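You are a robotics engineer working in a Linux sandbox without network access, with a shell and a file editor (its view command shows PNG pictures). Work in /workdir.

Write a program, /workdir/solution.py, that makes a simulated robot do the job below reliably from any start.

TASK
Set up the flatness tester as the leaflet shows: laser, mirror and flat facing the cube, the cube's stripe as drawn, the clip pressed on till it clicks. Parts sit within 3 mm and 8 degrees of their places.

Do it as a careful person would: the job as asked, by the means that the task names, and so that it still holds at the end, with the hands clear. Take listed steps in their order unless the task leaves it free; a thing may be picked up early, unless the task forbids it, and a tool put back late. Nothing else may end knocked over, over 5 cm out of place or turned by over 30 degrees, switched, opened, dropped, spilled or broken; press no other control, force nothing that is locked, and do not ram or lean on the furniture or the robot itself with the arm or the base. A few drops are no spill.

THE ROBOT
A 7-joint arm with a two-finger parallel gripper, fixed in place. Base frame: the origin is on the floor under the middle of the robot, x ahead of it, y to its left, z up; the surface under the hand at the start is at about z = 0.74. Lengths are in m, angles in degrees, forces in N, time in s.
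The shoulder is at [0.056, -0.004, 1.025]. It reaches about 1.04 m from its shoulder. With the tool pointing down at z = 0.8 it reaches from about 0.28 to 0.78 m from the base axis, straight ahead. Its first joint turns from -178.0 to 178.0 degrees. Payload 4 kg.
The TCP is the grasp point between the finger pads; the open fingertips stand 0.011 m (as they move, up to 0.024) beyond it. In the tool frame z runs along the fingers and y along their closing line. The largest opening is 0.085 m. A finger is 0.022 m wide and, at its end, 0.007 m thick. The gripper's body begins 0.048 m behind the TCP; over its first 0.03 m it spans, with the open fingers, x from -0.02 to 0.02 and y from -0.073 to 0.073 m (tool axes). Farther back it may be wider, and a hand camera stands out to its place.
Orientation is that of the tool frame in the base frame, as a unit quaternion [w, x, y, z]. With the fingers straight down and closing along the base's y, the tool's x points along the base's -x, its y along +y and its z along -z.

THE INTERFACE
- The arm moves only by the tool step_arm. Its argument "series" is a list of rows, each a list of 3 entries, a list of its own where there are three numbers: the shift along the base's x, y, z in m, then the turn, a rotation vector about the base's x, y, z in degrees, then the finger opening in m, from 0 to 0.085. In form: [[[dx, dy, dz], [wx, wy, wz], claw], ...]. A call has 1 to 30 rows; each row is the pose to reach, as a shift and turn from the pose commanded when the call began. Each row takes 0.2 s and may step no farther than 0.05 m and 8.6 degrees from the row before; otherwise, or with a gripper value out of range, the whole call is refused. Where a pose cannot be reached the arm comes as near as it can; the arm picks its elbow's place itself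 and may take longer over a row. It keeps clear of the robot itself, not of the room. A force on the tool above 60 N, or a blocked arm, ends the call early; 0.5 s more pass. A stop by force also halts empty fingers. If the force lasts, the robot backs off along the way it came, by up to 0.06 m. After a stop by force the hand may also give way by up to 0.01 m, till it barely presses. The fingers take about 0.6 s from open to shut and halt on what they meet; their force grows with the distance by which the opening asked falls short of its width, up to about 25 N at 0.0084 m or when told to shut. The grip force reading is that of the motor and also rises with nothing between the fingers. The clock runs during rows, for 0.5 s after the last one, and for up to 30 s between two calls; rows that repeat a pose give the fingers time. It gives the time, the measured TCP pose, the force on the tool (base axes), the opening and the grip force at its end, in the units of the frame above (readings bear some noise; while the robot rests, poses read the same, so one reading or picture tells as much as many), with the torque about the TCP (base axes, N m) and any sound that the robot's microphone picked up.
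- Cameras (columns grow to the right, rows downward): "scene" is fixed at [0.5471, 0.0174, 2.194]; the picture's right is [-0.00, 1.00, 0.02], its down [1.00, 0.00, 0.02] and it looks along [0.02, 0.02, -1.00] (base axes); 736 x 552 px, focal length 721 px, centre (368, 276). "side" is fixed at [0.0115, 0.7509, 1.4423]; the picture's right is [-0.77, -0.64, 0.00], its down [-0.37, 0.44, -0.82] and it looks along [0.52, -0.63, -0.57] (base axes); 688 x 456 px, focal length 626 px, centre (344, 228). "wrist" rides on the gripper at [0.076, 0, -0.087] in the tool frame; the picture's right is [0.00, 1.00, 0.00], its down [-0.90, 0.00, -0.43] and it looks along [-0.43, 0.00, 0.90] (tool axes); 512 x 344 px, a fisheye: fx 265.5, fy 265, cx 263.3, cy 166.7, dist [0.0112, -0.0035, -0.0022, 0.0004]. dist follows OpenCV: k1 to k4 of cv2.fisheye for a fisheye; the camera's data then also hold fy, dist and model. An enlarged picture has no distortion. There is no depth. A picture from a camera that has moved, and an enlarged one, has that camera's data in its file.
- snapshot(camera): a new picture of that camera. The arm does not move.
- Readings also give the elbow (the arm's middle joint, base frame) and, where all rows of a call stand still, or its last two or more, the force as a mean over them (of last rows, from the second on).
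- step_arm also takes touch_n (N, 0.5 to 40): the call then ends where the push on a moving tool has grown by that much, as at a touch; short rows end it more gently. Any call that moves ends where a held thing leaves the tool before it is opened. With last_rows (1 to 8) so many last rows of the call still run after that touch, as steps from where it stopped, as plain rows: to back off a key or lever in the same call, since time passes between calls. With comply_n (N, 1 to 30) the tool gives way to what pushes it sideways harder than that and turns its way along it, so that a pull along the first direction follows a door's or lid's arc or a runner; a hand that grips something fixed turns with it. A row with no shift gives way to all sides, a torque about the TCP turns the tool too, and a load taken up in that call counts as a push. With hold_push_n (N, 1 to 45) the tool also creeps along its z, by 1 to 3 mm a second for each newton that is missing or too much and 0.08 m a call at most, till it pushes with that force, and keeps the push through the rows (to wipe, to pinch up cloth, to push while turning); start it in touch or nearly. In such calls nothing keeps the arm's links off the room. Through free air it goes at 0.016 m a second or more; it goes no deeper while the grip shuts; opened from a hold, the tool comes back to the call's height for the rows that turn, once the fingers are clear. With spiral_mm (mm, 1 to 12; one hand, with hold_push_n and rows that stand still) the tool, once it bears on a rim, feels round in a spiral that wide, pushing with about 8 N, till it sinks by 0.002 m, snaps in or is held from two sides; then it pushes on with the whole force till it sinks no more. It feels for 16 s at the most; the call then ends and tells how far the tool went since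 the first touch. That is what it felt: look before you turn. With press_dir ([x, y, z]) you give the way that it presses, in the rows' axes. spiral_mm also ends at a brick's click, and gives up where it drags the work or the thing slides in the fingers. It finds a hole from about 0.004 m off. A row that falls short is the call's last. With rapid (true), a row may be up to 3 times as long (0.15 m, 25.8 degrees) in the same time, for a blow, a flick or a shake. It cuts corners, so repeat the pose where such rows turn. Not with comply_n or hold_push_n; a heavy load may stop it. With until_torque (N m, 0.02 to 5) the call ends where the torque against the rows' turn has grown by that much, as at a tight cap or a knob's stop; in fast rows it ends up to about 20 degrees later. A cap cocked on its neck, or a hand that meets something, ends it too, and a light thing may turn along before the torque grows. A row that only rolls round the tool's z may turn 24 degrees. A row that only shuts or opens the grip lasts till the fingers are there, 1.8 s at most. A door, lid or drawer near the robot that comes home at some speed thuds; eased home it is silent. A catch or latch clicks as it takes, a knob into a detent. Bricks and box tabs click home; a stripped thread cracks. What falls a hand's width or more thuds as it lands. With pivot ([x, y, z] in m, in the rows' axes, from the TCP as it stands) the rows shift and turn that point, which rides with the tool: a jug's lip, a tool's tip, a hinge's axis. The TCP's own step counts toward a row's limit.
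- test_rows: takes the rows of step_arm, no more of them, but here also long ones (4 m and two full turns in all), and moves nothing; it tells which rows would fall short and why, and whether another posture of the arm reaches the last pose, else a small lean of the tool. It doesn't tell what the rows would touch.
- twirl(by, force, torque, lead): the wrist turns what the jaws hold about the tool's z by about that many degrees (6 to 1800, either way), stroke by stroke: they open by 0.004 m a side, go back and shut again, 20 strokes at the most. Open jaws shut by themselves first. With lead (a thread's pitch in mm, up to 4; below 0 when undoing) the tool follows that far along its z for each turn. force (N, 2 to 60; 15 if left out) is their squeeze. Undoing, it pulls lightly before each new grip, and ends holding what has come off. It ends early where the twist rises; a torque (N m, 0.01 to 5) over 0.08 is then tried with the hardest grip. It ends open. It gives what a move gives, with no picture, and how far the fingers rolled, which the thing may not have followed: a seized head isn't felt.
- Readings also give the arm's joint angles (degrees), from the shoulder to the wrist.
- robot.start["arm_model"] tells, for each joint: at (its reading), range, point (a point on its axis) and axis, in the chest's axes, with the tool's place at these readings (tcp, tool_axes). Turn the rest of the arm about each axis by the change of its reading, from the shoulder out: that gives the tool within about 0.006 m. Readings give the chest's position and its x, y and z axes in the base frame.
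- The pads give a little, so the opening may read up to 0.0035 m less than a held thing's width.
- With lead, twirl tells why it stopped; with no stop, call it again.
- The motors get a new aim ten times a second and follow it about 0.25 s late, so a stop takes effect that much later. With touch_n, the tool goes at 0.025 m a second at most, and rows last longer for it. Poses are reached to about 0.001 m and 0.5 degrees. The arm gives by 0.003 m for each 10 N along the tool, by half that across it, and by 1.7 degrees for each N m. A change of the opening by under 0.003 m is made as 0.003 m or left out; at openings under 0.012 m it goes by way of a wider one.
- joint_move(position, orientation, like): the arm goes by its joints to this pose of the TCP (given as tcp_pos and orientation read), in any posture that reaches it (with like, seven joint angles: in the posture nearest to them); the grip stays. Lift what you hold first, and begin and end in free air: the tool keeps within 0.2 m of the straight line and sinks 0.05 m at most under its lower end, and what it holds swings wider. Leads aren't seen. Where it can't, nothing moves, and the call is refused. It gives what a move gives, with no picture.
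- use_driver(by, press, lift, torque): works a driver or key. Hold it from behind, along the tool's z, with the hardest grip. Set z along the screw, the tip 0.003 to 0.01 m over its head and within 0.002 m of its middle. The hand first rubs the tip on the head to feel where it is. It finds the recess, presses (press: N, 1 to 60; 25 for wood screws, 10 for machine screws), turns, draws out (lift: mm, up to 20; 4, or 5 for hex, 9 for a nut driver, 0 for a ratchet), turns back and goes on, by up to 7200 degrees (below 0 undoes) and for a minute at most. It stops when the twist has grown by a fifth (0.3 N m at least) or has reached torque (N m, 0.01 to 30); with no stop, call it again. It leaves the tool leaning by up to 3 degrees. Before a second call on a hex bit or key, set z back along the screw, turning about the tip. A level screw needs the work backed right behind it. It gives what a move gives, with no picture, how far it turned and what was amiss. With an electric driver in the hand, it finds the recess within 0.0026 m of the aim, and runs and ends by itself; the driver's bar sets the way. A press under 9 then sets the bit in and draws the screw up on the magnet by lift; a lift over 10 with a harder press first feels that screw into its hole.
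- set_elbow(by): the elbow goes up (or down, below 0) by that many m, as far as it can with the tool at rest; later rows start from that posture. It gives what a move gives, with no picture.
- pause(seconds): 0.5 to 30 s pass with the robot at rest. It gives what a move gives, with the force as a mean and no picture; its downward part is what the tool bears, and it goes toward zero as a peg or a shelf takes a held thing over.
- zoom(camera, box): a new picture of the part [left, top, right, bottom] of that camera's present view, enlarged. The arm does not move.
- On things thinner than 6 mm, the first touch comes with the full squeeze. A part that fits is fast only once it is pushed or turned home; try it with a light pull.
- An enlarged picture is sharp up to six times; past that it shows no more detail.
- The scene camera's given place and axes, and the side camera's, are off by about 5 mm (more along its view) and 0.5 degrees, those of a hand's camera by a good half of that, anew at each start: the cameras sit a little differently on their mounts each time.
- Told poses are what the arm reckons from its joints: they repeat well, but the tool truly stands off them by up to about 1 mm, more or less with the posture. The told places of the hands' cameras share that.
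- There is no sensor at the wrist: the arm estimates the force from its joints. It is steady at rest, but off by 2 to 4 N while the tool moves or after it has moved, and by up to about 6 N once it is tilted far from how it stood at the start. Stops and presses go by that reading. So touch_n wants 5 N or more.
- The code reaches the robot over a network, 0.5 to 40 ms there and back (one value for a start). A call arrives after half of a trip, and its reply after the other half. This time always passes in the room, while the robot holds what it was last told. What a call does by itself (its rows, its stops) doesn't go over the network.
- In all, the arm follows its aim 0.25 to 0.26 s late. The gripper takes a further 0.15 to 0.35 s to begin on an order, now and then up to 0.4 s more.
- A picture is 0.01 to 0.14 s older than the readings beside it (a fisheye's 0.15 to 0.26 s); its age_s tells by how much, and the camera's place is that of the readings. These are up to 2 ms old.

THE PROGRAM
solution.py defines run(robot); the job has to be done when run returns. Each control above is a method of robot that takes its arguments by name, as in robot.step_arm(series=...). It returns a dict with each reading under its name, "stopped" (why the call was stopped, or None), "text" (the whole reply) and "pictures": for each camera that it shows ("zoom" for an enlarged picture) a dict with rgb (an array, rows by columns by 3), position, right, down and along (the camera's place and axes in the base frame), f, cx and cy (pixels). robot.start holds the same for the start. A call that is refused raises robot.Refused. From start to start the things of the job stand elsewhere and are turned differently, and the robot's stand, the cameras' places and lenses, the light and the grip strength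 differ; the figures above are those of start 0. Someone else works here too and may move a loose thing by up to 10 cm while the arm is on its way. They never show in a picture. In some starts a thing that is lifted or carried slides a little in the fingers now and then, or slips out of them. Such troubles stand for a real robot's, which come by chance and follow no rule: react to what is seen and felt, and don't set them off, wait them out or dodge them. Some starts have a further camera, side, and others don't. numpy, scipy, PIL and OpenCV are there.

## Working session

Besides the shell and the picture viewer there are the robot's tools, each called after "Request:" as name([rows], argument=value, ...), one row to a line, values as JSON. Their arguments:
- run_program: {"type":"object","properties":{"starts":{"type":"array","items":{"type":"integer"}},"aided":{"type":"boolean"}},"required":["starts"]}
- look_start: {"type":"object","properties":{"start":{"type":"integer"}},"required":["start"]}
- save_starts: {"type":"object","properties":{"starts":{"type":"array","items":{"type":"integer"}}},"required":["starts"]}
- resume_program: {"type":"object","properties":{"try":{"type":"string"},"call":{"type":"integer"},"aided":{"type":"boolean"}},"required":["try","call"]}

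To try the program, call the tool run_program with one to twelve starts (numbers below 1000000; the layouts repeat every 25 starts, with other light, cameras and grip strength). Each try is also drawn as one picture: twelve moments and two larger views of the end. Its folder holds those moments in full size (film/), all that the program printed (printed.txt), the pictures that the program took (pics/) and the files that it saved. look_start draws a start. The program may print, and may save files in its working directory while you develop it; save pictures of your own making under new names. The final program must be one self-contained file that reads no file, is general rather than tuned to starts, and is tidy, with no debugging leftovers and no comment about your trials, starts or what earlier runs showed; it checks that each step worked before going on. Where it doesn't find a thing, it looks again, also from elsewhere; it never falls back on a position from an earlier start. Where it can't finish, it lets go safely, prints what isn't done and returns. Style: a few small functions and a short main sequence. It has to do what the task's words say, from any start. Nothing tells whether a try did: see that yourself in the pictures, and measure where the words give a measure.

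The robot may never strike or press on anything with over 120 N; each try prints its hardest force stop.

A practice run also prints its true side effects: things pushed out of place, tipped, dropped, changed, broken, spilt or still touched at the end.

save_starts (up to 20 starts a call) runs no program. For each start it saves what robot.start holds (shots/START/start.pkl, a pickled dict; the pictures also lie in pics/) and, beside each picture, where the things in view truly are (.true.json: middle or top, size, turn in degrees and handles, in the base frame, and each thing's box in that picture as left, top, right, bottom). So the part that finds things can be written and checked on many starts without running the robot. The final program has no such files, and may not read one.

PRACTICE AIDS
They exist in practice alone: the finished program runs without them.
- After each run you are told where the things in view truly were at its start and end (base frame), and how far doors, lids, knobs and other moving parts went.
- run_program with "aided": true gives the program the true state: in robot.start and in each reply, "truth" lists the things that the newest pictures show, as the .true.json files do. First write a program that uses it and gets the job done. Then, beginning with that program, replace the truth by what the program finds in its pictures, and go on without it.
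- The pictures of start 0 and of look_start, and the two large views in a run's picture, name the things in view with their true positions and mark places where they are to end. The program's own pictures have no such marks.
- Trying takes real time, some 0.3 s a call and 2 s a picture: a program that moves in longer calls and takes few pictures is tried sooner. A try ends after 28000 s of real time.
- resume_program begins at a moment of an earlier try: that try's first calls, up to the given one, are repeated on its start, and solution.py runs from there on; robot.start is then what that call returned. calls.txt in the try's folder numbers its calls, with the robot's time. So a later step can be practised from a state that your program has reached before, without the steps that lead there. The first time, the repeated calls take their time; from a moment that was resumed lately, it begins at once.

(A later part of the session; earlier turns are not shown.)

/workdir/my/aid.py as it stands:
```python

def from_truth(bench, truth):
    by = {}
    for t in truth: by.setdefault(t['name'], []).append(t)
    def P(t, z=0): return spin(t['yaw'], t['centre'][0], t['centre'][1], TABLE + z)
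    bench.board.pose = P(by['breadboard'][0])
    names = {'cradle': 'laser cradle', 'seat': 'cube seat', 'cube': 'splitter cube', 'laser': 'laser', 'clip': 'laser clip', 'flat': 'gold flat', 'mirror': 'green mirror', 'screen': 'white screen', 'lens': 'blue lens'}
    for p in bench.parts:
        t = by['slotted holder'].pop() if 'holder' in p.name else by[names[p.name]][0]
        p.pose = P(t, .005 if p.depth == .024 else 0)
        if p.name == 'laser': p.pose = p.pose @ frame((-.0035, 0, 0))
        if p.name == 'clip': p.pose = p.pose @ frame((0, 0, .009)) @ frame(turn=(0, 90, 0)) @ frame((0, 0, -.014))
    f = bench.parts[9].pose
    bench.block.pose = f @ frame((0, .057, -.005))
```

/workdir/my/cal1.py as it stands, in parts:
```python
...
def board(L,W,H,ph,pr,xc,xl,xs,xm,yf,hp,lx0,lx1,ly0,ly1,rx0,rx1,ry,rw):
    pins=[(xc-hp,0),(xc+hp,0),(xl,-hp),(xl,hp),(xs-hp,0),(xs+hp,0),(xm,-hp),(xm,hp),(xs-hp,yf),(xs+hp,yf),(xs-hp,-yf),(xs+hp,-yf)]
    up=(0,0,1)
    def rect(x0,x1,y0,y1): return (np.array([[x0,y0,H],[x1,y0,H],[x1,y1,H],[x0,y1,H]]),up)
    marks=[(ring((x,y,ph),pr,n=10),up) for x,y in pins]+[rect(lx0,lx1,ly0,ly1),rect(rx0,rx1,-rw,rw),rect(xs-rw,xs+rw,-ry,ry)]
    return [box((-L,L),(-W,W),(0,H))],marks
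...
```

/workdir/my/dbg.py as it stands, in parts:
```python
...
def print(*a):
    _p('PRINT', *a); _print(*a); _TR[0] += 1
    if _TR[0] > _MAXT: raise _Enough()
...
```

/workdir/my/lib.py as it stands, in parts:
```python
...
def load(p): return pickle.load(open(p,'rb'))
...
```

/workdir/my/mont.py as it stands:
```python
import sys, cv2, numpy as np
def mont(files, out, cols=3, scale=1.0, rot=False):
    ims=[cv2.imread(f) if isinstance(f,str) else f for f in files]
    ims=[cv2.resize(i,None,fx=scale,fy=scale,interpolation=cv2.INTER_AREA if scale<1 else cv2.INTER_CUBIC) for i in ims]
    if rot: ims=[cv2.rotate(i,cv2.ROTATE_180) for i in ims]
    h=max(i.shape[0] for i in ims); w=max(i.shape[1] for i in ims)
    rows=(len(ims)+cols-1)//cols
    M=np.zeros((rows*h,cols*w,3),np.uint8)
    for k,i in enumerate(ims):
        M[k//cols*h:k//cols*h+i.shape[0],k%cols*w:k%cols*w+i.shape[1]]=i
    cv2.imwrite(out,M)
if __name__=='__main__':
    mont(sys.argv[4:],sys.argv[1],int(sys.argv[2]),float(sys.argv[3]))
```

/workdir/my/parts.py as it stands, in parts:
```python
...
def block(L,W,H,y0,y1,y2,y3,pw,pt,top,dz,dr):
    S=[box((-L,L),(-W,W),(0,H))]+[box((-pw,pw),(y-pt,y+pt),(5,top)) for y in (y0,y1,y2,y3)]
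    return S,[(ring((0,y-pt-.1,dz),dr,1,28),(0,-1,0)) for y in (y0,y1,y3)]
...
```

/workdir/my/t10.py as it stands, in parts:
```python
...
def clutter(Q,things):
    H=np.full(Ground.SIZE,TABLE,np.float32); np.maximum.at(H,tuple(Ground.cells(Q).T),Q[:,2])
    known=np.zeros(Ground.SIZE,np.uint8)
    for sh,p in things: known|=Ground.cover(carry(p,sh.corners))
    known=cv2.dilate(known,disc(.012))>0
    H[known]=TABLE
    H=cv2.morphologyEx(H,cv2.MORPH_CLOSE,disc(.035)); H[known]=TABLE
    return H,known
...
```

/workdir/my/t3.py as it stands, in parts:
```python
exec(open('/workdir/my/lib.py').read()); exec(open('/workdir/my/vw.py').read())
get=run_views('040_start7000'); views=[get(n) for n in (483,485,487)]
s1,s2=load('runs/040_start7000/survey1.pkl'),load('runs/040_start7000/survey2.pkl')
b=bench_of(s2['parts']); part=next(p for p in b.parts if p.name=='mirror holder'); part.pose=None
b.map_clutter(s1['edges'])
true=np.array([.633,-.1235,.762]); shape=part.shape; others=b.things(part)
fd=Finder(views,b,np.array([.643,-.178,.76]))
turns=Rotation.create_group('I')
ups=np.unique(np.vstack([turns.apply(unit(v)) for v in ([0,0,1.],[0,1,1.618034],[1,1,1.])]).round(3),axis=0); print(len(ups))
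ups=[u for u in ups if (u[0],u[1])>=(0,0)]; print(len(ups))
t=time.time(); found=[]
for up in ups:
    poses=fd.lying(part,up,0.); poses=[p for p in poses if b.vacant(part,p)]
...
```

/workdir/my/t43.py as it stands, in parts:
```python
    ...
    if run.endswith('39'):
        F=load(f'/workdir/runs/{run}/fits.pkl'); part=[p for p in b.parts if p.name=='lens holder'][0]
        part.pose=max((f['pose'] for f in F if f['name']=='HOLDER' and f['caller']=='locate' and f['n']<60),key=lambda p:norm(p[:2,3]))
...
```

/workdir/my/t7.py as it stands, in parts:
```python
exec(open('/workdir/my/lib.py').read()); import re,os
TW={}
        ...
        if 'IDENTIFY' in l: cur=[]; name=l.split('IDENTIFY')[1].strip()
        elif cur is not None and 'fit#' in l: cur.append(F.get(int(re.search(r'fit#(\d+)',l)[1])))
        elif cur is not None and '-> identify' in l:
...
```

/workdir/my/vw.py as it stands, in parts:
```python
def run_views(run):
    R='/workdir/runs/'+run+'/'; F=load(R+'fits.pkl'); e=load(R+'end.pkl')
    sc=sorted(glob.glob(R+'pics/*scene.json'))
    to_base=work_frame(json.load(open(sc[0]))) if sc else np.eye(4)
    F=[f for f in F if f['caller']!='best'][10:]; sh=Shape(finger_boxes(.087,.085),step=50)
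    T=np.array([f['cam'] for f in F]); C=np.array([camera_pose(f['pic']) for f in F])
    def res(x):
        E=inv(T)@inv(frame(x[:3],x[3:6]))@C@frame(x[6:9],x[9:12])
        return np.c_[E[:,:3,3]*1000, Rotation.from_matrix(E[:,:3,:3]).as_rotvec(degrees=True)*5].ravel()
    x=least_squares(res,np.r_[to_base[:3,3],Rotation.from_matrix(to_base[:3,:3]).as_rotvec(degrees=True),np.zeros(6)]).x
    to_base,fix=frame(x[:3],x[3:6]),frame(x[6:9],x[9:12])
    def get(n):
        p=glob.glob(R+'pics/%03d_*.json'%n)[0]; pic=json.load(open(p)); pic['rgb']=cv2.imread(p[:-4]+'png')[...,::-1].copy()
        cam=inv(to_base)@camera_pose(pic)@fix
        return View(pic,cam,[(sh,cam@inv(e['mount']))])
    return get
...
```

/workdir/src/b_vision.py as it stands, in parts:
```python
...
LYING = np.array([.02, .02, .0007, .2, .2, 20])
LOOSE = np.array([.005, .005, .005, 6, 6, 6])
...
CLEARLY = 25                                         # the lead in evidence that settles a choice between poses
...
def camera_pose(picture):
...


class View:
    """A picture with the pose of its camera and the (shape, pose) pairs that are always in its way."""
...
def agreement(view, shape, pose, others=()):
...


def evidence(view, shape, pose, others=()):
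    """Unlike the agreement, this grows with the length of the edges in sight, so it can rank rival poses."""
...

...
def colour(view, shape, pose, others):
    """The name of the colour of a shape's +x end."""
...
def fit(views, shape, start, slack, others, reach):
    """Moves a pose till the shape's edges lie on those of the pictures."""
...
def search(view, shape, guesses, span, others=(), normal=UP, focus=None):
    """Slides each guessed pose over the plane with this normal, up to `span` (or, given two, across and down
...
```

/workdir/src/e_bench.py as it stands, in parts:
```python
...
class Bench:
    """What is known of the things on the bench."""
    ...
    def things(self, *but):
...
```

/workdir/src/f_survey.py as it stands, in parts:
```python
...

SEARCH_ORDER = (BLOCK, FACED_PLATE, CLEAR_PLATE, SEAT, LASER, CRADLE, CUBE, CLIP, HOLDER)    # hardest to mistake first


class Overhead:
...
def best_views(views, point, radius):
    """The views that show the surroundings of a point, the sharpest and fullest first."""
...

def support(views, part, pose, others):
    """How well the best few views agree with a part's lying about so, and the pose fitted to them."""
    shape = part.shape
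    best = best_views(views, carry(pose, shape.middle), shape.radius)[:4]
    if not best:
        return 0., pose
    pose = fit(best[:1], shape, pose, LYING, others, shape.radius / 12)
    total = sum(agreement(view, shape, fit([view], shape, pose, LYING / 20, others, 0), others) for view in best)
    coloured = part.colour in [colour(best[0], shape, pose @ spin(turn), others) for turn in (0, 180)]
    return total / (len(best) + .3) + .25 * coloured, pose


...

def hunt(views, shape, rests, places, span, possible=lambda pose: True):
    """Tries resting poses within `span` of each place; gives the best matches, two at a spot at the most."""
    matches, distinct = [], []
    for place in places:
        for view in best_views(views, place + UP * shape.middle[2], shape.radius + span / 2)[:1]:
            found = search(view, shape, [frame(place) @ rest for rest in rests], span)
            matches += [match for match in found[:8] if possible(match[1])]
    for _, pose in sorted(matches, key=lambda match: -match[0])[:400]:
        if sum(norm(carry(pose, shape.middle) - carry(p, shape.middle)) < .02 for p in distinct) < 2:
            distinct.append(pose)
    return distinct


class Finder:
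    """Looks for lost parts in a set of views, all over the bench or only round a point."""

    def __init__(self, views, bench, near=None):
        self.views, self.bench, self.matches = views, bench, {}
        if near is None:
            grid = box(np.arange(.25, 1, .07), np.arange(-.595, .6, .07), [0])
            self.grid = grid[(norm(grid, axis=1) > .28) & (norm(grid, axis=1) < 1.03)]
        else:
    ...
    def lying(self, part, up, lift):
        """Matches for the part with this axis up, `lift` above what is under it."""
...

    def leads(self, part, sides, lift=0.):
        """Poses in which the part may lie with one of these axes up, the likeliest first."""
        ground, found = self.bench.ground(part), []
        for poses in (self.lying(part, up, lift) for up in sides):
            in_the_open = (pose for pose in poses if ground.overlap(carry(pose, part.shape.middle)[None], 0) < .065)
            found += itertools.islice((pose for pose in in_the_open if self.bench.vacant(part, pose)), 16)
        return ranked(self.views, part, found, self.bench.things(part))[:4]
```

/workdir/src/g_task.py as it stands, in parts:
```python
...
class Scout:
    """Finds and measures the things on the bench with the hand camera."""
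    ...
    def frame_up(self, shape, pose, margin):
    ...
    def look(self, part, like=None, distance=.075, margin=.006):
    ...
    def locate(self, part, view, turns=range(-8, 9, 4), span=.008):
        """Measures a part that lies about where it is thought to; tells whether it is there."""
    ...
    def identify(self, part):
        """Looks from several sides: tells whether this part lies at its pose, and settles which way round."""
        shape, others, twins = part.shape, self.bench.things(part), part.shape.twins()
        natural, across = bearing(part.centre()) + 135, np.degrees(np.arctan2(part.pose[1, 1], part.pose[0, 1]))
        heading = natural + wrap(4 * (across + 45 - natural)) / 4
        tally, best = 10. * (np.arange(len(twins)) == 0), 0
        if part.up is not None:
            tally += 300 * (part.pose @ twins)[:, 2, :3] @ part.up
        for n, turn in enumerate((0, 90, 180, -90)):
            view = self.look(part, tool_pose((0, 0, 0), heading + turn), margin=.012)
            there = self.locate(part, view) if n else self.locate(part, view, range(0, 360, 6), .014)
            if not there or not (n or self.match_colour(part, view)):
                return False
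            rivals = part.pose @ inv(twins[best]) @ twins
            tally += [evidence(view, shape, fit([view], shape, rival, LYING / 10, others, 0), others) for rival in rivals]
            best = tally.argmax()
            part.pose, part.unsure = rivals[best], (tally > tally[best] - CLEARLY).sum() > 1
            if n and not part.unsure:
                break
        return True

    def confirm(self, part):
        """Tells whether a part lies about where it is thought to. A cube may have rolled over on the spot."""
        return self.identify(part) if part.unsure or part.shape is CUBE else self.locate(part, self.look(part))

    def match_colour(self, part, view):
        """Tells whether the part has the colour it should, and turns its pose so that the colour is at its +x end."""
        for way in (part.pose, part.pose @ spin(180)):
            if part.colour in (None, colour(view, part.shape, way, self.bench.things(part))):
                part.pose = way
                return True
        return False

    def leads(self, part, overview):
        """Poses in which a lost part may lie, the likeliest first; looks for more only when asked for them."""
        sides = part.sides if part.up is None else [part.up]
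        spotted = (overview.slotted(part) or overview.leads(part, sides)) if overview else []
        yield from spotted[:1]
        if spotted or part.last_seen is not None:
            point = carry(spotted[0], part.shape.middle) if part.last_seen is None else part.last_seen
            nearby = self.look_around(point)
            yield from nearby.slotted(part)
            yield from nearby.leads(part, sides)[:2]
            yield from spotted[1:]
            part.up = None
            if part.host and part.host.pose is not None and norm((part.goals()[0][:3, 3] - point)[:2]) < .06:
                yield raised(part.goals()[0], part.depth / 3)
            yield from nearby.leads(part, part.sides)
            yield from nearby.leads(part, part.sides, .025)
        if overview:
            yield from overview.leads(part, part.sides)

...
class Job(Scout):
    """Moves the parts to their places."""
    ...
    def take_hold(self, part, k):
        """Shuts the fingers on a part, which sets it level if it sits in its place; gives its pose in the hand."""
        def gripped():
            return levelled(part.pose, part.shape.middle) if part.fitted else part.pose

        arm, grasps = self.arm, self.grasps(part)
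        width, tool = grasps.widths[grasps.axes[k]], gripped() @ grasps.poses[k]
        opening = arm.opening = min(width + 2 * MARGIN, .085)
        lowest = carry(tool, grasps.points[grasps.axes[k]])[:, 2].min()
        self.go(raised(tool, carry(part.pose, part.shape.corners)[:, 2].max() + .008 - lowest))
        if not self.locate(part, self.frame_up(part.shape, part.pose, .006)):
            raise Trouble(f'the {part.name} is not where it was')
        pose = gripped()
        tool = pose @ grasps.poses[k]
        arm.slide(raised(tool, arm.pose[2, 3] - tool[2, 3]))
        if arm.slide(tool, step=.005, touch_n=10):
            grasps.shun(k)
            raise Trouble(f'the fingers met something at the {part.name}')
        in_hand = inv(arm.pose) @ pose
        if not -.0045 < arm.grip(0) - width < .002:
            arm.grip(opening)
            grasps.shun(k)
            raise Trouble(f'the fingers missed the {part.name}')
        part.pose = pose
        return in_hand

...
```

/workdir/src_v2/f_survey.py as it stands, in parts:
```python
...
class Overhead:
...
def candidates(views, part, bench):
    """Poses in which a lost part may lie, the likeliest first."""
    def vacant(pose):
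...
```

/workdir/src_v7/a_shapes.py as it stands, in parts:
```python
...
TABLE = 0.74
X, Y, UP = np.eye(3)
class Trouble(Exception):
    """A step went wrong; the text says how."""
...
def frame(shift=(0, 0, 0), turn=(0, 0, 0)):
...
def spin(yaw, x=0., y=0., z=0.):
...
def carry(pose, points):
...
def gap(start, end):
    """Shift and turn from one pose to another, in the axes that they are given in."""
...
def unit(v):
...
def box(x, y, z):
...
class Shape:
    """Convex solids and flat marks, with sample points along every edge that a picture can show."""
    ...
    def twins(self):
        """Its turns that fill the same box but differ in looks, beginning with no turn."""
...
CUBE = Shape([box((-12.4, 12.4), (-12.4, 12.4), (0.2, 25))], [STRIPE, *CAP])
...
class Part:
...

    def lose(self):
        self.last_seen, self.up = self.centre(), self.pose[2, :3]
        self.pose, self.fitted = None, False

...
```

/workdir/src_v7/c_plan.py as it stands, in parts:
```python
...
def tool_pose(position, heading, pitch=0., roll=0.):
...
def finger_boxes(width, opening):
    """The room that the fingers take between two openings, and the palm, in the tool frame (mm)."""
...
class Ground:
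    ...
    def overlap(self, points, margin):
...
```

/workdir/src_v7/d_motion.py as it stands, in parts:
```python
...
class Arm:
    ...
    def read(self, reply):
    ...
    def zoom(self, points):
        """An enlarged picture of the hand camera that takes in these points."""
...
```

```bash
cd /workdir; python3 - <<'E'
def sub(p,a,b):
    s=open(p).read(); assert s.count(a)==1,(p,a,s.count(a)); open(p,'w').write(s.replace(a,b))
sub('src/a_shapes.py','''    def lose(self):
''','''    def stayed(self, pose):
        """Whether it still lies much as in this earlier pose."""
        corners = self.shape.corners
        return norm(carry(self.pose, corners) - carry(pose, corners), axis=1).max() < self.shape.radius / 4

    def lose(self):
''')
s=open('src/g_task.py').read()
a=s.index("        for n, turn in enumerate((0, 90, 180, -90)):"); b=s.index("    def match_colour")
s=s[:a]+'''        for n, turn in enumerate((0, 90, 180, -90)):
            before, view = part.pose, self.look(part, tool_pose((0, 0, 0), heading + turn), margin=.012)
            there = self.locate(part, view) if n else self.locate(part, view, range(0, 360, 6), .014)
            if not there or not (n or self.match_colour(part, view)):
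                return False
            steady = n > 0 and part.stayed(before)                      # a mere likeness shifts from view to view
            rivals = part.pose @ inv(twins[best]) @ twins
            tally += [evidence(view, shape, fit([view], shape, r, LYING / 10, others, 0), others) for r in rivals]
            best = tally.argmax()
            part.pose, part.unsure = rivals[best], (tally > tally[best] - CLEARLY).sum() > 1
            if steady and not part.unsure:
                break
        return steady

    def confirm(self, part):
        """Tells whether a part lies about where it is thought to. A cube may have rolled over on the spot."""
        if part.unsure or part.shape is CUBE:
            return self.identify(part)
        before = part.pose
        return self.locate(part, self.look(part)) and (part.stayed(before) or self.identify(part))

'''+s[b:]
open('src/g_task.py','w').write(s)
sub('src/g_task.py','''            yield from nearby.leads(part, part.sides, .025)
''','''            yield from nearby.propped(part)
            yield from nearby.leads(part, part.sides, .025)
''')
sub('src/g_task.py','''        if not self.locate(part, self.frame_up(part.shape, part.pose, .006)):
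            raise Trouble(f'the {part.name} is not where it was')
''','''        before = part.pose
        if not (self.locate(part, self.frame_up(part.shape, before, .006)) and part.stayed(before)):
            raise Trouble(f'the {part.name} is not where it was')
''')
s=open('src/f_survey.py').read()
a=s.index("def support("); b=s.index("def hunt(")
s=s[:a]+'''def support(views, part, pose, others, slanted):
    """How well the best few views agree with a part's lying about so, and the pose fitted to them."""
    shape = part.shape
    best = best_views(views, carry(pose, shape.middle), shape.radius)[:4]
    if not best:
        return 0., pose
    if slanted:
        for reach in shape.radius / np.array([5, 8, 12]):
            pose = fit(best, shape, pose, 2 * LOOSE, others, reach)
    else:
        pose = fit(best[:1], shape, pose, LYING, others, shape.radius / 12)
    total = sum(agreement(view, shape, fit([view], shape, pose, LYING / 20, others, 0), others) for view in best)
    coloured = part.colour in [colour(best[0], shape, pose @ spin(turn), others) for turn in (0, 180)]
    return total / (len(best) + .3) + .25 * coloured, pose


def ranked(views, part, poses, others, slanted=False):
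    rated = [support(views, part, pose, others, slanted) for pose in poses]
    return [pose for _, pose in sorted(rated, key=lambda found: -found[0])]


'''+s[b:]
a=s.index("    def leads(self, part, sides, lift=0.):")
s=s[:a]+'''    def candidates(self, part, sides, lift, each):
        """The best matches in free room, so many for each of these axes up."""
        ground, found = self.bench.ground(part), []
        for poses in (self.lying(part, up, lift) for up in sides):
            in_the_open = (pose for pose in poses if ground.overlap(carry(pose, part.shape.middle)[None], 0) < .065)
            found += itertools.islice((pose for pose in in_the_open if self.bench.vacant(part, pose)), each)
        return found

    def leads(self, part, sides, lift=0.):
        """Poses in which the part may lie with one of these axes up, the likeliest first."""
        return ranked(self.views, part, self.candidates(part, sides, lift, 16), self.bench.things(part))[:4]

    def propped(self, part):
        """Poses in which the part may lie at a slant, propped on something, the likeliest first."""
        return ranked(self.views, part, self.candidates(part, SLANTS, 0., 4), self.bench.things(part), True)[:3]
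'''
s=s.replace('''    # hardest to mistake first
''','''    # hardest to mistake first
SLANTS = unit(np.array([way for way in box(*[(-3, -1, 1, 3)] * 3) if abs(way).max() == 3]))
''')
open('src/f_survey.py','w').write(s)
E
awk 'length>120' src/*.py
cat > my/t8.py <<'E'
exec(open('/workdir/my/t3.py').read().split('turns=')[0])
print(len(SLANTS)); t=time.time()
c=fd.candidates(part,SLANTS,0.,4); print(time.time()-t)
r=sorted([support(views,part,p,others,True) for p in c],key=lambda a:-a[0]); print(time.time()-t)
for s,p in r[:14]: print('%.2f'%s,np.round(carry(p,shape.middle)*1000),p[2,:3])
E
OMP_NUM_THREADS=1 python3 my/t8.py & grep -c LOOK_AROUND runs/0[2-4]*/log.txt | grep -v ":0"; for d in runs/02[3-9]* runs/03[0-4]*; do ls $d/pics 2>/dev/null | wc -l; done | tr '\n' ' '; wait
```

```text
runs/020_start27/log.txt:1
runs/020_start28/log.txt:4
runs/020_start30/log.txt:1
runs/020_start33/log.txt:3
runs/023_start26/log.txt:3
runs/023_start27/log.txt:1
runs/023_start34/log.txt:4
runs/023_start55/log.txt:1
runs/023_start57/log.txt:1
runs/028_start39/log.txt:3
runs/029_start147/log.txt:2
runs/029_start39/log.txt:3
runs/029_start47/log.txt:2
runs/029_start72/log.txt:5
runs/032_start72/log.txt:1
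runs/033_start64/log.txt:3
runs/033_start67/log.txt:3
runs/033_start69/log.txt:1
runs/033_start72/log.txt:2
runs/033_start97/log.txt:3
runs/034_start76/log.txt:1
runs/034_start79/log.txt:2
runs/034_start81/log.txt:1
runs/034_start83/log.txt:1
runs/034_start85/log.txt:4
runs/034_start88/log.txt:1
runs/034_start90/log.txt:1
runs/040_start7000/log.txt:4
264 250 244 236 268 226 234 236 746 244 230 246 332 234 250 224 248 234 232 252 1250 254 270 266 260 264 272 268 262 286 2 2 126 254 290 252 274 238 298 234 242 248 54 276 270 246 246 284 240 242 256 56
205.580881357193
251.737952709198
0.65 [ 634. -120.  761.] [-0.3   0.92  0.25]
0.64 [ 633. -120.  761.] [ 0.3  -0.9   0.32]
0.64 [ 633. -120.  762.] [-0.29  0.9   0.33]
0.64 [ 634. -120.  761.] [ 0.3  -0.92  0.27]
0.63 [ 634. -120.  761.] [ 0.3  -0.93  0.22]
0.63 [ 634. -120.  761.] [ 0.3  -0.93  0.22]
0.63 [ 634. -120.  761.] [-0.3   0.93  0.22]
0.63 [ 634. -120.  761.] [-0.3   0.93  0.22]
0.51 [ 520. -126.  776.] [-0.84  0.53 -0.11]
0.50 [ 520. -126.  776.] [ 0.84 -0.53 -0.11]
0.45 [ 634. -123.  765.] [-0.1   0.94  0.32]
0.44 [ 634. -123.  765.] [-0.1   0.94  0.32]
0.44 [ 634. -123.  765.] [ 0.1  -0.94  0.32]
0.44 [ 634. -123.  765.] [ 0.1  -0.94  0.32]
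```

```bash
cd /workdir; cat > my/t9.py <<'E'
exec(open('/workdir/my/lib.py').read()); exec(open('/workdir/my/vw.py').read()); import re,os
S0=SLANTS.copy(); rng=np.random.default_rng(int(sys.argv[1])); count={}
NAME={'HOLDER':'lens holder','SEAT':'seat','CRADLE':'cradle','CUBE':'cube','LASER':'laser','CLIP':'clip','FACED_PLATE':'flat','CLEAR_PLATE':'lens'}
for run in sys.argv[2:]:
    R='/workdir/runs/'+run+'/'; F={f['n']:f for f in load(R+'fits.pkl')}
    # work frame from the fits
    f0=[f for f in F.values() if f['caller']!='best'][-1]; B=camera_pose(f0['pic'])@inv(f0['cam'])
    yaw=np.degrees(np.arctan2(B[1,0],B[0,0])); work_frame=lambda s:None
    Fs=[f for f in F.values() if f['caller']!='best'][10:]; T=np.array([f['cam'] for f in Fs]); C=np.array([camera_pose(f['pic']) for f in Fs])
    def res(x):
        E=inv(T)@inv(frame(x[:3],x[3:6]))@C@frame(x[6:9],x[9:12])
        return np.c_[E[:,:3,3]*1000, Rotation.from_matrix(E[:,:3,:3]).as_rotvec(degrees=True)*5].ravel()
    x=least_squares(res,np.r_[B[:3,3],0,0,yaw,np.zeros(6)],loss='soft_l1').x; to_base,fix=frame(x[:3],x[3:6]),frame(x[6:9],x[9:12])
    mount=inv(f0['blinds'][0][1])@f0['cam']; sh=Shape(finger_boxes(.087,.085),step=50)
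    pics=[]
    for p in sorted(glob.glob(R+'pics/*zoom.json')):
        j=json.load(open(p)); cam=inv(to_base)@camera_pose(j)@fix; pics.append((p,j,cam,cam@inv(mount)))
    L=open(R+'log.txt').read().split('\n')
    for i,l in enumerate(L):
        if 'LOOK_AROUND' not in l or not all('mv' in q for q in L[i+1:i+4]) or 'mv' in L[i+4]: continue
        views=[]
        for q in L[i+1:i+4]:
            pos=np.array([float(v) for v in re.findall(r'-?\d+\.\d*',q.split('mv')[1])[:3]])/1000
            p,j,cam,tool=min(pics,key=lambda a:norm(a[3][:3,3]-pos)+(a[1]['f']>600))
            views.append(View(dict(j,rgb=cv2.imread(p[:-4]+'png')[...,::-1].copy()),cam,[(sh,tool)]))
        nxt=[q for q in L[i:] if '-> identify True' in q]
        if not nxt: continue
        k=L.index(nxt[0],i); f=F[int(re.search(r'fit#(\d+)',L[k-1])[1])]
        things=[(n,p) for n,p in f['others'] if n]+[(f['name'],f['pose'])]
        loose=[(count.get(n,0)+rng.random(),m) for m,(n,p) in enumerate(things) if n in NAME and len(best_views(views,carry(p,globals()[n].middle),.03))==3 and carry(p,globals()[n].corners)[:,2].min()<TABLE+.02 and sum(norm((p2-p)[:2,3])<.015 for n2,p2 in things)==1 and 'PLATE' not in n or (m==len(things)-1 and n in NAME)]
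        if not loose: continue
        m=min(loose)[1]; n,true=things[m]; count[n]=count.get(n,0)+1
        b=Bench(); b.clutter[:]=TABLE; rest=[(globals()[a],p) for q,(a,p) in enumerate(things) if q!=m]; b.things=lambda *but:rest
        for a,p in things:
            if a=='BOARD': b.board.pose=p
            if a=='BLOCK': b.block.pose=p
        part=next(p for p in b.parts if p.name==NAME[n]); shape=part.shape; c=carry(true,shape.middle)
        fd=Finder(views,b,c+np.r_[rng.uniform(-.035,.035,2),0]); fd.grid=fd.grid[[5,6,9,10]]
        SLANTS=Rotation.random(random_state=rng.integers(1000)).apply(S0); t=time.time()
        r=sorted([support(views,part,p,rest,True) for p in fd.candidates(part,SLANTS,0.,3)],key=lambda a:-a[0]); tw=shape.twins()
        def err(p): return 1000*norm(carry(p,shape.middle)-c), min(norm(gap(true,p@w@spin(k))[1]) for w in tw for k in (0,180))
        print(run,n,'up',np.round(true[2,:3]),'own %.2f'%support(views,part,true,rest,True)[0],['%.2f d%.0f r%.0f'%(s,*err(p)) for s,p in r[:4]],'false',['%.2f'%s for s,p in r if err(p)[0]>20][:1],'%.0fs'%(time.time()-t),flush=True)
E
export OMP_NUM_THREADS=1 OPENBLAS_NUM_THREADS=1
timeout 560 python3 my/t9.py 1 034_start85 034_start79 033_start97 033_start64 034_start76 > my/sl1.txt 2>&1 & timeout 560 python3 my/t9.py 2 029_start72 033_start67 029_start39 023_start34 > my/sl2.txt 2>&1; wait; cat my/sl?.txt
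```

```text
034_start85 HOLDER up [ 0. -0.  1.] own 0.67 ['0.61 d96 r33', '0.61 d96 r33', '0.61 d96 r33', '0.54 d95 r34'] false ['0.61'] 75s
034_start85 HOLDER up [ 0. -0.  1.] own 0.66 ['0.66 d1 r0', '0.66 d1 r0', '0.46 d101 r27', '0.45 d1 r1'] false ['0.46'] 67s
034_start85 HOLDER up [ 0. -0.  1.] own 0.63 ['0.63 d1 r1', '0.40 d81 r107', '0.39 d67 r103', '0.38 d1 r11'] false ['0.40'] 84s
034_start85 HOLDER up [-0.  0.  1.] own 0.64 ['0.64 d1 r1', '0.64 d1 r1', '0.64 d1 r1', '0.64 d1 r1'] false ['0.30'] 74s
034_start79 FACED_PLATE up [ 0. -0.  1.] own 0.75 ['0.76 d39 r6', '0.76 d39 r5', '0.76 d39 r5', '0.74 d2 r3'] false ['0.76'] 95s
034_start79 LASER up [-0.  0.  1.] own 0.90 ['0.91 d7 r1', '0.90 d1 r1', '0.90 d1 r1', '0.90 d1 r1'] false ['0.55'] 72s
033_start97 SEAT up [-0.  0.  1.] own 0.64 ['0.65 d2 r1', '0.64 d2 r1', '0.64 d2 r1', '0.58 d2 r2'] false ['0.48'] 75s
029_start72 SEAT up [-0. -0.  1.] own 0.60 ['0.60 d2 r2', '0.60 d2 r2', '0.60 d2 r2', '0.55 d6 r85'] false ['0.41'] 69s
029_start72 HOLDER up [-0. -0.  1.] own 0.57 ['0.58 d2 r0', '0.57 d2 r0', '0.57 d2 r0', '0.35 d6 r21'] false ['0.35'] 67s
029_start72 HOLDER up [ 0. -0.  1.] own 0.64 ['0.64 d2 r1', '0.64 d2 r1', '0.41 d5 r82', '0.40 d6 r10'] false ['0.33'] 70s
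029_start72 SEAT up [-0. -0.  1.] own 0.59 ['0.59 d2 r3', '0.59 d2 r3', '0.58 d6 r85', '0.57 d5 r82'] false ['0.48'] 64s
029_start72 HOLDER up [ 0. -0.  1.] own 0.60 ['0.60 d3 r1', '0.60 d3 r1', '0.60 d3 r1', '0.47 d2 r6'] false ['0.31'] 73s
033_start67 FACED_PLATE up [-0.  0.  1.] own 0.98 ['0.67 d10 r19', '0.67 d8 r20', '0.66 d8 r68', '0.66 d15 r112'] false ['0.61'] 76s
033_start67 CLEAR_PLATE up [-0. -0.  1.] own 0.65 ['0.80 d37 r11', '0.67 d116 r93', '0.65 d1 r2', '0.63 d3 r5'] false ['0.80'] 115s
```

```bash
cd /workdir; python3 - <<'E'
def sub(p,a,b):
    s=open(p).read(); assert s.count(a)==1,(p,a,s.count(a)); open(p,'w').write(s.replace(a,b))
s=open('src/f_survey.py').read()
a=s.index("def hunt("); b=s.index("class Finder:")
s=s[:a]+'''def distinct(shape, poses):
    """The same poses, but two at a spot at the most."""
    kept = []
    for pose in poses:
        if sum(norm(carry(pose, shape.middle) - carry(other, shape.middle)) < .02 for other in kept) < 2:
            kept.append(pose)
    return kept


def hunt(views, shape, rests, places, span, possible=lambda pose: True):
    """Tries resting poses within `span` of each place; gives the best matches."""
    matches = []
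    for place in places:
        for view in best_views(views, place + UP * shape.middle[2], shape.radius + span / 2)[:1]:
            found = search(view, shape, [frame(place) @ rest for rest in rests], span)
            matches += [match for match in found[:8] if possible(match[1])]
    return distinct(shape, [pose for _, pose in sorted(matches, key=lambda match: -match[0])[:400]])


'''+s[b:]
open('src/f_survey.py','w').write(s)
sub('src/f_survey.py','''        return ranked(self.views, part, self.candidates(part, SLANTS, 0., 4), self.bench.things(part), True)[:3]
''','''        found = self.candidates(part, SLANTS, 0., 4)
        return distinct(part.shape, ranked(self.views, part, found, self.bench.things(part), slanted=True))[:5]
''')
E
python3 my/mkstate.py 040_start7000 1; cat > my/st2.py <<'E'

_S2 = _pk.loads(_b64.b64decode(%r))
_init3 = Job.__init__
def init3(self, robot):
    _init3(self, robot); b = self.bench
    for p in (b.board, b.block, *b.parts):
        p.pose, p.last_seen, p.fitted = _S2[p.name]
        if p.name == 'mirror holder': p.pose, p.last_seen = None, np.array([.643, -.178, .88])
    _ts = Scout.take_stock; n = [0]
    def ts(near):
        n[0] += 1; _ts(self, near if n[0] > 1 else np.array([.643, -.178, .88]))
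    self.take_stock = ts
Job.__init__ = init3
E
python3 - <<'E'
import pickle,base64
s=pickle.load(open('/workdir/runs/040_start7000/survey2.pkl','rb'))['parts']
t=open('/workdir/my/st2.py').read()%base64.b64encode(pickle.dumps(s)).decode()
open('/workdir/my/st2.py','w').write(t)
E
my/build.sh my/dbg.py my/state.py my/st2.py; grep -n " 119[0-9]\.[0-9] s" runs/040_start7000/calls.txt
```

```text
1793 solution.py
429:429 1191.4 s step_arm
430:430 1192.5 s step_arm
431:431 1193.8 s step_arm
432:432 1194.8 s step_arm
433:433 1195.7 s step_arm
434:434 1196.6 s step_arm
435:435 1198.8 s step_arm
436:436 1198.9 s zoom
```

Request:
resume_program(try="040_start7000", call=434)

```text
start 7000: the program ran to its end; ended at 1732 s after 263 calls; force stops 0; side effects: none; picture: runs/041_start7000/film.png
truly, at the start (base frame, m): breadboard middle [0.466, 0.089, 0.752], turned 149.0 degrees; slotted holder middle [0.395, -0.151, 0.757], turned 130.0 degrees; gold flat middle [0.573, -0.115, 0.768], turned -86.0 degrees; slotted holder middle [0.696, 0.024, 0.757], turned 72.0 degrees; blue lens middle [0.61, -0.112, 0.768], turned -86.0 degrees; slotted holder middle [0.556, -0.193, 0.757], turned -87.0 degrees; white screen middle [0.648, -0.11, 0.768], turned -86.0 degrees; slotted holder middle [0.739, -0.191, 0.757], turned -45.0 degrees; green mirror middle [0.686, -0.107, 0.768], turned -86.0 degrees; cube seat middle [0.681, 0.112, 0.753], turned -77.0 degrees; splitter cube middle [0.673, 0.305, 0.752], turned -22.0 degrees; laser cradle middle [0.589, 0.315, 0.756], turned -68.0 degrees; laser middle [0.652, 0.48, 0.752], turned 48.0 degrees; laser clip middle [0.515, 0.318, 0.749], turned 153.0 degrees; slotted block middle [0.629,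 -0.111, 0.749], turned -86.0 degrees; leaflet middle [0.834, 0.15, 0.873], turned -88.0 degrees
truly, at the end (base frame, m): breadboard middle [0.466, 0.089, 0.752], turned 149.0 degrees; slotted holder middle [0.494, 0.071, 0.773], turned 59.0 degrees; gold flat middle [0.404, 0.044, 0.789], turned 149.0 degrees; slotted holder middle [0.373, 0.145, 0.773], turned -121.0 degrees; blue lens middle [0.494, 0.071, 0.789], turned -121.0 degrees; slotted holder middle [0.476, 0.164, 0.773], turned -31.0 degrees; white screen middle [0.476, 0.164, 0.789], turned -31.0 degrees; slotted holder middle [0.404, 0.044, 0.773], turned 149.0 degrees; green mirror middle [0.373, 0.145, 0.789], turned 59.0 degrees; cube seat middle [0.441, 0.104, 0.769], turned -31.0 degrees; splitter cube middle [0.44, 0.105, 0.788], turned 149.0 degrees; laser cradle middle [0.55, 0.038, 0.772], turned 149.0 degrees; laser middle [0.547, 0.041, 0.788], turned 149.0 degrees; laser clip middle [0.55, 0.038, 0.79], turned 149.0 degrees; leaflet middle [0.834, 0.15, 0.873], turned -88.0 degrees; slotted block middle [0.629, -0.111, 0.749], turned -86.0 degrees
Looking again: the mirror holder was not found
The flatness tester is set up.
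```

```bash
cd /workdir; R=runs/041_start7000; grep -v "   mv" $R/log.txt | cut -c1-200 | head -130
```

```text
[ 484] FREE_HAND
[ 486] STRAIGHTEN
[ 490] UNTWIST
[ 492]  -> J [19.2, 12.5, -1.2, 96.2, 0.5, 56.2, -0.4]
[ 495]  fit#1 sight_board BOARD score 0.94/477 [471.5 -57.9 740.1] [128.2   0.2   0. ] moved [ 0.3 -0.1  0.1] [-0.2 -0.1 -0.6]
[ 495] FIND mirror holder
[ 495] LOOK_AROUND
[ 522] IDENTIFY mirror holder
[ 535]  fit#2 locate HOLDER score 0.53/61 [ 726.2 -231.9  765.5] [-20.9 -89.6 -87.6] moved [ 6.9 -7.9  1.4] [ 0.1  0.1 -0. ]
[ 536]  fit#3 lean HOLDER score 0.76/124 [ 725.5 -229.1  778.9] [-19.1 -73.3 -89.4] moved [-0.7  2.8 13.5] [ 5.3 15.4  0.1]
[ 541]  fit#4 locate HOLDER score 0.29/-21 [ 719.5 -229.8  779.2] [-19.2 -73.3 -89.2] moved [-6.1 -0.6  0.3] [ 0.1  0.1 -0. ]
[ 543]  fit#5 lean HOLDER score 0.62/101 [ 711.6 -241.3  786.1] [105.1 -81.3 145.6] moved [ -7.6 -11.7   4.7] [-14.  -18.1   0.3]
[ 548]  fit#6 locate HOLDER score 0.22/-75 [ 711.1 -228.4  786.2] [ 96.3 -80.9 146.8] moved [ 1.5 11.9  0. ] [-0.4  0.1 -7.7]
[ 549]  fit#7 lean HOLDER score 0.48/44 [ 696.7 -217.7  791.7] [109.3 -57.7 136.4] moved [-14.5   9.5   1.2] [-21.7  -8.7   3. ]
[ 549]  -> identify False [ 711.6 -241.3  786.1] [105.1 -81.3 145.6] 
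[ 549] IDENTIFY mirror holder
[ 558]  fit#8 locate HOLDER score 0.27/-24 [ 732.9 -171.4  773.5] [-108.6   -0.5  179.6] moved [-0.  -1.7 -0.3] [  -0.5   -0.5 -179.6]
[ 559]  fit#9 lean HOLDER score 0.39/25 [ 734.7 -171.9  767.1] [-108.9   -2.5 -177.7] moved [ 2.3 -1.4 -6.4] [-2.8 -1.8 -0.3]
[ 559]  -> identify False [ 732.8 -169.8  773.8] [-109.    -0.   179.8] 
[ 563] IDENTIFY mirror holder
[ 570]  fit#10 locate HOLDER score 0.54/62 [ 727.  -232.3  762.7] [-22.9 -89.5 -85.6] moved [ 7.6 -8.3 -1.4] [ 0.1  0.3 -0. ]
[ 571]  fit#11 lean HOLDER score 0.77/121 [ 726.3 -229.3  780.6] [-18.5 -73.7 -90. ] moved [-0.7  3.1 17.9] [ 5. 15.  0.]
[ 576]  fit#12 locate HOLDER score 0.26/-40 [ 718.8 -229.   781.3] [-19.3 -73.5 -89.4] moved [-7.4  0.2  0.7] [ 0.2  0.1 -0.2]
[ 578]  fit#13 lean HOLDER score 0.66/115 [ 713.2 -228.1  783.5] [-89.4 -86.1 -18.4] moved [-5.9  0.9  3.3] [ -1.5 -15.6   0.4]
[ 583]  fit#14 locate HOLDER score 0.25/-65 [ 718.2 -224.8  784.5] [-84.2 -86.  -23.3] moved [5.  3.3 1. ] [0.1 0.3 0.3]
[ 584]  fit#15 lean HOLDER score 0.39/22 [ 695.  -211.3  791.9] [142.6 -59.9 106.5] moved [-21.8  12.8   3.9] [-21.5 -24.8  -4.1]
[ 584]  -> identify False [ 713.2 -228.1  783.5] [-89.4 -86.1 -18.4] 
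[ 584] IDENTIFY mirror holder
[ 592]  fit#16 locate HOLDER score 0.31/-9 [ 733.2 -171.8  772.4] [ 71.5   0.1 179.2] moved [ 0.6 -2.1 -1.4] [-0.3 -0.5  0.5]
[ 593]  fit#17 lean HOLDER score 0.43/41 [ 728.7 -165.6  787.8] [ 74.7 -18.5 172.2] moved [-1.1 10.8 16.4] [ 15.8 -12.1   2. ]
[ 593]  -> identify False [ 732.8 -169.8  773.8] [-109.    -0.   179.8] 
[ 593] IDENTIFY mirror holder
[ 599]  fit#18 locate HOLDER score 0.34/5 [ 556.8 -333.4  770.7] [163.2  -0.2  90.2] moved [14.3 -6.8 -0. ] [   0.    -0.4 -179.4]
[ 600]  fit#19 lean HOLDER score 0.53/108 [ 547.3 -330.2  773. ] [163.5  -1.6  85.9] moved [-9.7  3.2  3.5] [4.5 0.1 0.3]
[ 600]  -> identify False [ 542.3 -326.5  770.7] [162.6  -0.3  90. ] 
[ 600] IDENTIFY mirror holder
[ 604]  fit#20 locate HOLDER score 0.33/-1 [ 592.1 -342.   769.6] [167.7  -0.1  90.1] moved [  8.5 -11.6   0.1] [   0.1   -0.1 -173.3]
[ 605]  fit#21 lean HOLDER score 0.54/93 [ 585.3 -338.5  763.1] [163.9  -8.2  94.4] moved [-5.9  3.3 -7.8] [-2.2  8.9 -3.5]
[ 605]  -> identify False [ 581.7 -329.9  769.6] [161.   -0.1  90. ] 
[ 860] IDENTIFY mirror holder
[ 885]  fit#22 locate HOLDER score 0.06/-183 [761.3  -9.1 760.4] [108.   42.6 -32.3] moved [ 4.8 -3.5  0.8] [   0.3   -0.  -143.6]
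[ 887]  fit#23 lean HOLDER score 0.34/3 [786.5  -2.3 788. ] [ 91.1  73.6 -68.8] moved [20.9  5.9 18.8] [-26. -24.  15.]
[ 887]  -> identify False [750.4 -11.2 759.5] [ 71.8  42.6 -32. ] 
[ 887] IDENTIFY mirror holder
[ 892]  fit#24 locate HOLDER score 0.05/-194 [759.8 -12.2 759.2] [-69.5 -42.9  32.3] moved [ 3.  -7.  -0.5] [   0.2   -0.5 -141.2]
[ 893]  fit#25 lean HOLDER score 0.32/-2 [780.4 -15.  756.6] [-104.1  -83.3   77.8] moved [ 17.3  -1.3 -12.6] [-36.1 -22.6   8.6]
[ 893]  -> identify False [750.4 -11.2 759.5] [-108.2  -42.6   32. ] 
[ 893] IDENTIFY mirror holder
[ 899]  fit#26 locate HOLDER score 0.16/-108 [787.  -29.7 768.3] [-98.3 -42.8 107.9] moved [-18.6  -4.3  -0.8] [  -0.2    0.1 -169.3]
[ 900]  fit#27 lean HOLDER score 0.41/38 [797.6 -12.2 761.1] [-104.8  -28.4  158.2] moved [ 19.   13.  -17.2] [  5.  -42.7  23.1]
[ 900]  -> identify False [805.6 -28.4 769.1] [-109.2  -42.8  108.1] 
[ 900] IDENTIFY mirror holder
[ 905]  fit#28 locate HOLDER score 0.18/-88 [788.1 -19.  774. ] [ 168.8   42.3 -109.8] moved [ 2.8 -2.7 -1.4] [  0.   0. -80.]
[ 906]  fit#29 lean HOLDER score 0.51/48 [787.1 -31.7 764.4] [176.2  76.9 -98.8] moved [ -0.3 -13.2  -5.9] [-10.1 -33.4  -2.5]
[ 906]  -> identify False [802.3 -34.8 775.4] [  68.8   42.3 -109.8] 
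[ 906] IDENTIFY mirror holder
[ 913]  fit#30 locate HOLDER score 0.30/-15 [ 583.  -339.8  767.6] [164.7 -14.7 100.7] moved [7.7 1.9 1.1] [   0.    -0.  -179.7]
[ 915]  fit#31 lean HOLDER score 0.60/128 [ 583.  -342.3  757.3] [162.4   2.2  78.3] moved [ 1.2 -2.9 -3.9] [ 16.7 -22.4  -4.8]
[ 915]  -> identify False [ 575.3 -341.7  766.5] [164.5 -14.8 100.6] 
[ 932] IDENTIFY mirror holder
[ 951]  fit#32 locate HOLDER score 0.33/0 [ 740.3 -211.4  801.3] [-108.5    0.  -179.3] moved [17.1 -3.6  2.9] [   0.4   -0.1 -179.9]
[ 952]  fit#33 lean HOLDER score 0.68/125 [ 736.5 -227.   798.1] [-108.2   -0.9  158.8] moved [ -9.9 -13.9  -2.1] [ 6.  21.1  0.1]
[ 960]  fit#34 locate HOLDER score 0.23/-55 [ 743.8 -228.   797.4] [-105.8   -0.6  158.7] moved [ 7.3 -1.1 -0.6] [ 0.3 -0.   2.5]
[ 961]  fit#35 lean HOLDER score 0.37/20 [ 744.9 -224.8  800.9] [-103.9   11.   144.5] moved [-1.9  6.6  5.7] [14.8 10.8  3.1]
[ 961]  -> identify False [ 736.5 -227.   798.1] [-108.2   -0.9  158.8] 
[ 961] IDENTIFY mirror holder
[ 969]  fit#36 locate HOLDER score 0.14/-85 [ 714.8 -182.9  789.7] [-172.8  -89.6   56.4] moved [-13.4  -4.4   0.4] [ 0.2  0.  -7. ]
[ 971]  fit#37 lean HOLDER score 0.52/50 [ 718.8 -193.2  786.9] [-34.2 -72.9 -75.1] moved [ 2.2 -9.6 -1.6] [10.4 13.9  7.1]
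[ 971]  -> identify False [ 741.3 -147.3  789.4] [-18.1 -89.5  88.7] 
[ 971] IDENTIFY mirror holder
[ 977]  fit#38 locate HOLDER score 0.27/-31 [ 740.8 -182.4  774. ] [161.5   0.1  89.9] moved [ 4.6  5.7 -1.7] [ -0.1  -0.2 -90.2]
[ 978]  fit#39 lean HOLDER score 0.53/94 [ 735.5 -192.5  758.4] [161.7  -6.8  91.9] moved [ -5.4 -10.1 -16.2] [0.3 7.1 0.3]
[ 978]  -> identify False [ 725.5 -166.7  775.7] [71.7 -0.  89.7] 
[ 978] IDENTIFY mirror holder
[ 983]  fit#40 locate HOLDER score 0.19/-49 [ 736.  -132.6  799.2] [  67.8   -0.  -179.8] moved [-10.6  -2.    0.6] [ 0.  -0.1 -3.2]
[ 984]  fit#41 lean HOLDER score 0.35/9 [748.9 -96.3 806.2] [  77.4   26.1 -167. ] moved [ 7.6 30.   9.1] [-21.1  19.8   6.4]
[ 984]  -> identify False [ 746.6 -130.5  798.6] [-109.     0.  -179.8] 
[ 984] PRINT Looking again: the mirror holder was not found
[ 984] FREE_HAND
[ 993]  fit#42 sight_board BOARD score 0.95/456 [470.7 -57.  740. ] [128.3  -0.1   0.3] moved [-0.4  0.8 -0.1] [-0.1  0.3 -0.6]
[ 993] SURVEY
[1110]  fit#43 locate BLOCK score 0.50/61 [ 556.3 -298.   739. ] [-107.     0.1   -0.3] moved [ 1.   3.3 -0.1] [ 0.1 -0.1  0.1]
[1112]  fit#44 lean BLOCK score 0.97/232 [ 555.3 -301.1  738.9] [-106.9   -0.1   -0.2] moved [-1.  -3.1 -0.1] [-0.2 -0.   0. ]
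[1115]  fit#45 locate FACED_PLATE score 0.93/141 [ 500.8 -284.1  744.9] [-107.    -0.    -0.1] moved [-0.1  0.4 -0.1] [ 0.  -0.   0.1]
[1119]  fit#46 locate FACED_PLATE score 0.91/135 [ 609.7 -317.   744.5] [-106.9   -0.1   -0. ] moved [-0.7  0.5 -0.4] [ 0.  -0.  -0.1]
[1123]  fit#47 locate CLEAR_PLATE score 0.88/172 [ 574.1 -305.8  745.1] [73.  -0.2 -0.2] moved [0.1 0.2 0.1] [0.1 0.  0. ]
[1127]  fit#48 locate CLEAR_PLATE score 0.96/195 [ 537.4 -295.3  744.9] [-106.9   -0.    -0. ] moved [0.1 0.1 0.1] [ 0.  -0.  -0.1]
[1132]  fit#49 locate SEAT score 0.93/265 [452.7 -34.1 756.4] [128.5   0.2   0.4] moved [0.8 0.7 1. ] [-0.3 -0.  -0.5]
[1137]  fit#50 locate LASER score 0.58/130 [ 532.9 -132.9  775.9] [127.4   0.   -6.4] moved [-0.4  1.3  0.3] [ 0.2 -0.3 -1.1]
[1139]  fit#51 lean LASER score 0.58/130 [ 532.9 -132.9  775.9] [127.4   0.   -6.4] moved [0. 0. 0.] [0. 0. 0.]
[1145]  fit#52 locate CRADLE score 0.82/173 [ 532.1 -133.2  756.2] [127.5  -0.1   0.2] moved [-0.8  1.3 -0.1] [-0.   0.2 -1. ]
[1145] IDENTIFY cube
[1152]  fit#53 locate CUBE score 0.92/217 [452.5 -33.2 774.2] [-51.3  -0.1  -0. ] moved [ 0.2  0.4 -1.3] [-0.2 -0.2 -0.6]
[1160]  fit#54 locate CUBE score 0.93/223 [452.2 -33.5 775.2] [-51.2  -0.   -0.2] moved [-0.3 -0.3  1. ] [-0.   0.1  0.1]
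[1160]  -> identify True [452.2 -33.5 775.2] [-51.2  -0.   -0.2] 
[1166]  fit#55 locate CLIP score 0.85/162 [ 531.8 -134.2  773.8] [127.8  -0.3  -0.7] moved [-1.  -0.1 -0.5] [ 0.3 -0.6 -0.4]
[1172]  fit#56 locate HOLDER score 0.87/405 [397.7 -77.9 755.3] [128.4  -0.2   0.1] moved [-0.2 -0.3  0.1] [0.1 0.2 0. ]
[1179]  fit#57 locate HOLDER score 0.86/361 [ 457.9 -352.4  740.1] [-107.9    0.2   -0. ] moved [-0.  -0.3  0.9] [ 0.2 -0.2 -0.2]
[1184]  fit#58 locate HOLDER score 0.83/423 [ 322.3 -257.   739.6] [109.3  -0.2   0.1] moved [-0.3 -0.2  0.1] [ 0.1  0.2 -0.1]
[1184] FIND mirror holder
[1275] IDENTIFY mirror holder
[1316]  fit#59 locate HOLDER score 0.88/409 [403.6  27.3 755.4] [-141.8    0.     0. ] moved [-0.3 -0.4 -0.8] [0.  0.  0.2]
[1326]  fit#60 locate HOLDER score 0.86/389 [403.2  27.4 755.5] [-141.8    0.     0. ] moved [-0.4  0.   0.2] [ 0. -0.  0.]
[1326]  -> identify True [403.2  27.4 755.5] [-141.8    0.     0. ] 
[1326]  -> find None [403.2  27.4 755.5] [-141.8    0.     0. ] 
[1332]  fit#61 sight_board BOARD score 0.97/502 [470.8 -57.2 739.8] [128.2  -0.1  -0.1] moved [-0.4  0.5 -0.2] [ 0.1 -0.1 -0.6]
[1332] INSTALL screen holder
[1333]  plan screen holder axis 0 costs 0.5 [('0.0', 0.5, [162.0, -0.0, -0.0]), ('0.0', 0.0, [-141.0, 0.0, -0.0])] tcp [ 0.   0.  40.4] [506.9   9.5 756. ] [-51.2   0.    0. ] (True,)
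[1333] PICK screen holder
[1333] TAKE_HOLD screen holder
[1343]  fit#62 locate HOLDER score 0.83/454 [ 459.2 -352.3  739.7] [-108.     0.1    0.2] moved [ 1.2  0.1 -0.5] [-0.2 -0.1 -0.1]
[1352] INSERT
[1362] MEASURE_HELD
[1362]  fit#63 best HOLDER score 0.75/399 [-0.7 -0.4 41. ] [  90.2    0.1 -179.9] moved [ 2.5 -0.7 -3.7] [ 0.1 -0.1  0.1]
[1363]  fit#64 best HOLDER score 0.75/399 [-0.8 -0.4 40.9] [ 90.2   0.1 179.5] moved [ 2.5 -0.7 -3.8] [ 0.1 -0.6  0.1]
[1363]  -> held True [-0.7 -0.4 41. ] [  90.2    0.1 -179.9]
[1363]  fit#65 line_up BOARD_CLOSE score 0.69/163 [470.3 -56.  740. ] [128.4  -0.   -0. ] moved [-0.9  1.7 -0. ] [ 0.  -0.  -0.5]
[1377] RELEASE
[1386]  fit#66 locate HOLDER score 0.87/419 [506.9  10.5 754.9] [-51.7  -0.    0. ] moved [ 0.4 -0.4 -1.1] [ 0. -0. -0.]
[1386] INSTALL lens holder
[1386]  plan lens holder axis 0 costs 0.7 [('0.5', 0.0, [-161.0, -5.0, -0.0]), ('0.0', 0.0, [128.0, -5.0, -0.0])] tcp [ 0.  -2.4 44.3] [490.8 -81.9 756. ] [38.4 -0.   0. ] (True,)
[1386] PICK lens holder
[1386] TAKE_HOLD lens holder
[1394]  fit#67 locate HOLDER score 0.84/462 [ 321.9 -256.3  740.2] [109.4   0.   -0. ] moved [-0.4  0.8  0.5] [-0.1 -0.1  0.1]
[1403] INSERT
[1414] MEASURE_HELD
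[1414]  fit#68 best HOLDER score 0.77/415 [ 1.5 -0.4 45.1] [-90.   0. 175.] moved [ 3.6 -0.1 -4.1] [-0. -0.  0.]
[1415]  fit#69 best HOLDER score 0.76/410 [ 1.5 -0.4 45.1] [-90.   -0.  175.2] moved [ 3.6 -0.1 -4.1] [-0.  -0.2  0. ]
[1415]  -> held True [ 1.5 -0.4 45.1] [-90.   0. 175.]
[1415]  fit#70 line_up BOARD_CLOSE score 0.74/134 [471.1 -57.1 739.9] [128.3   0.    0. ] moved [ 0.8 -1.  -0.1] [-0.   0.  -0.1]
```

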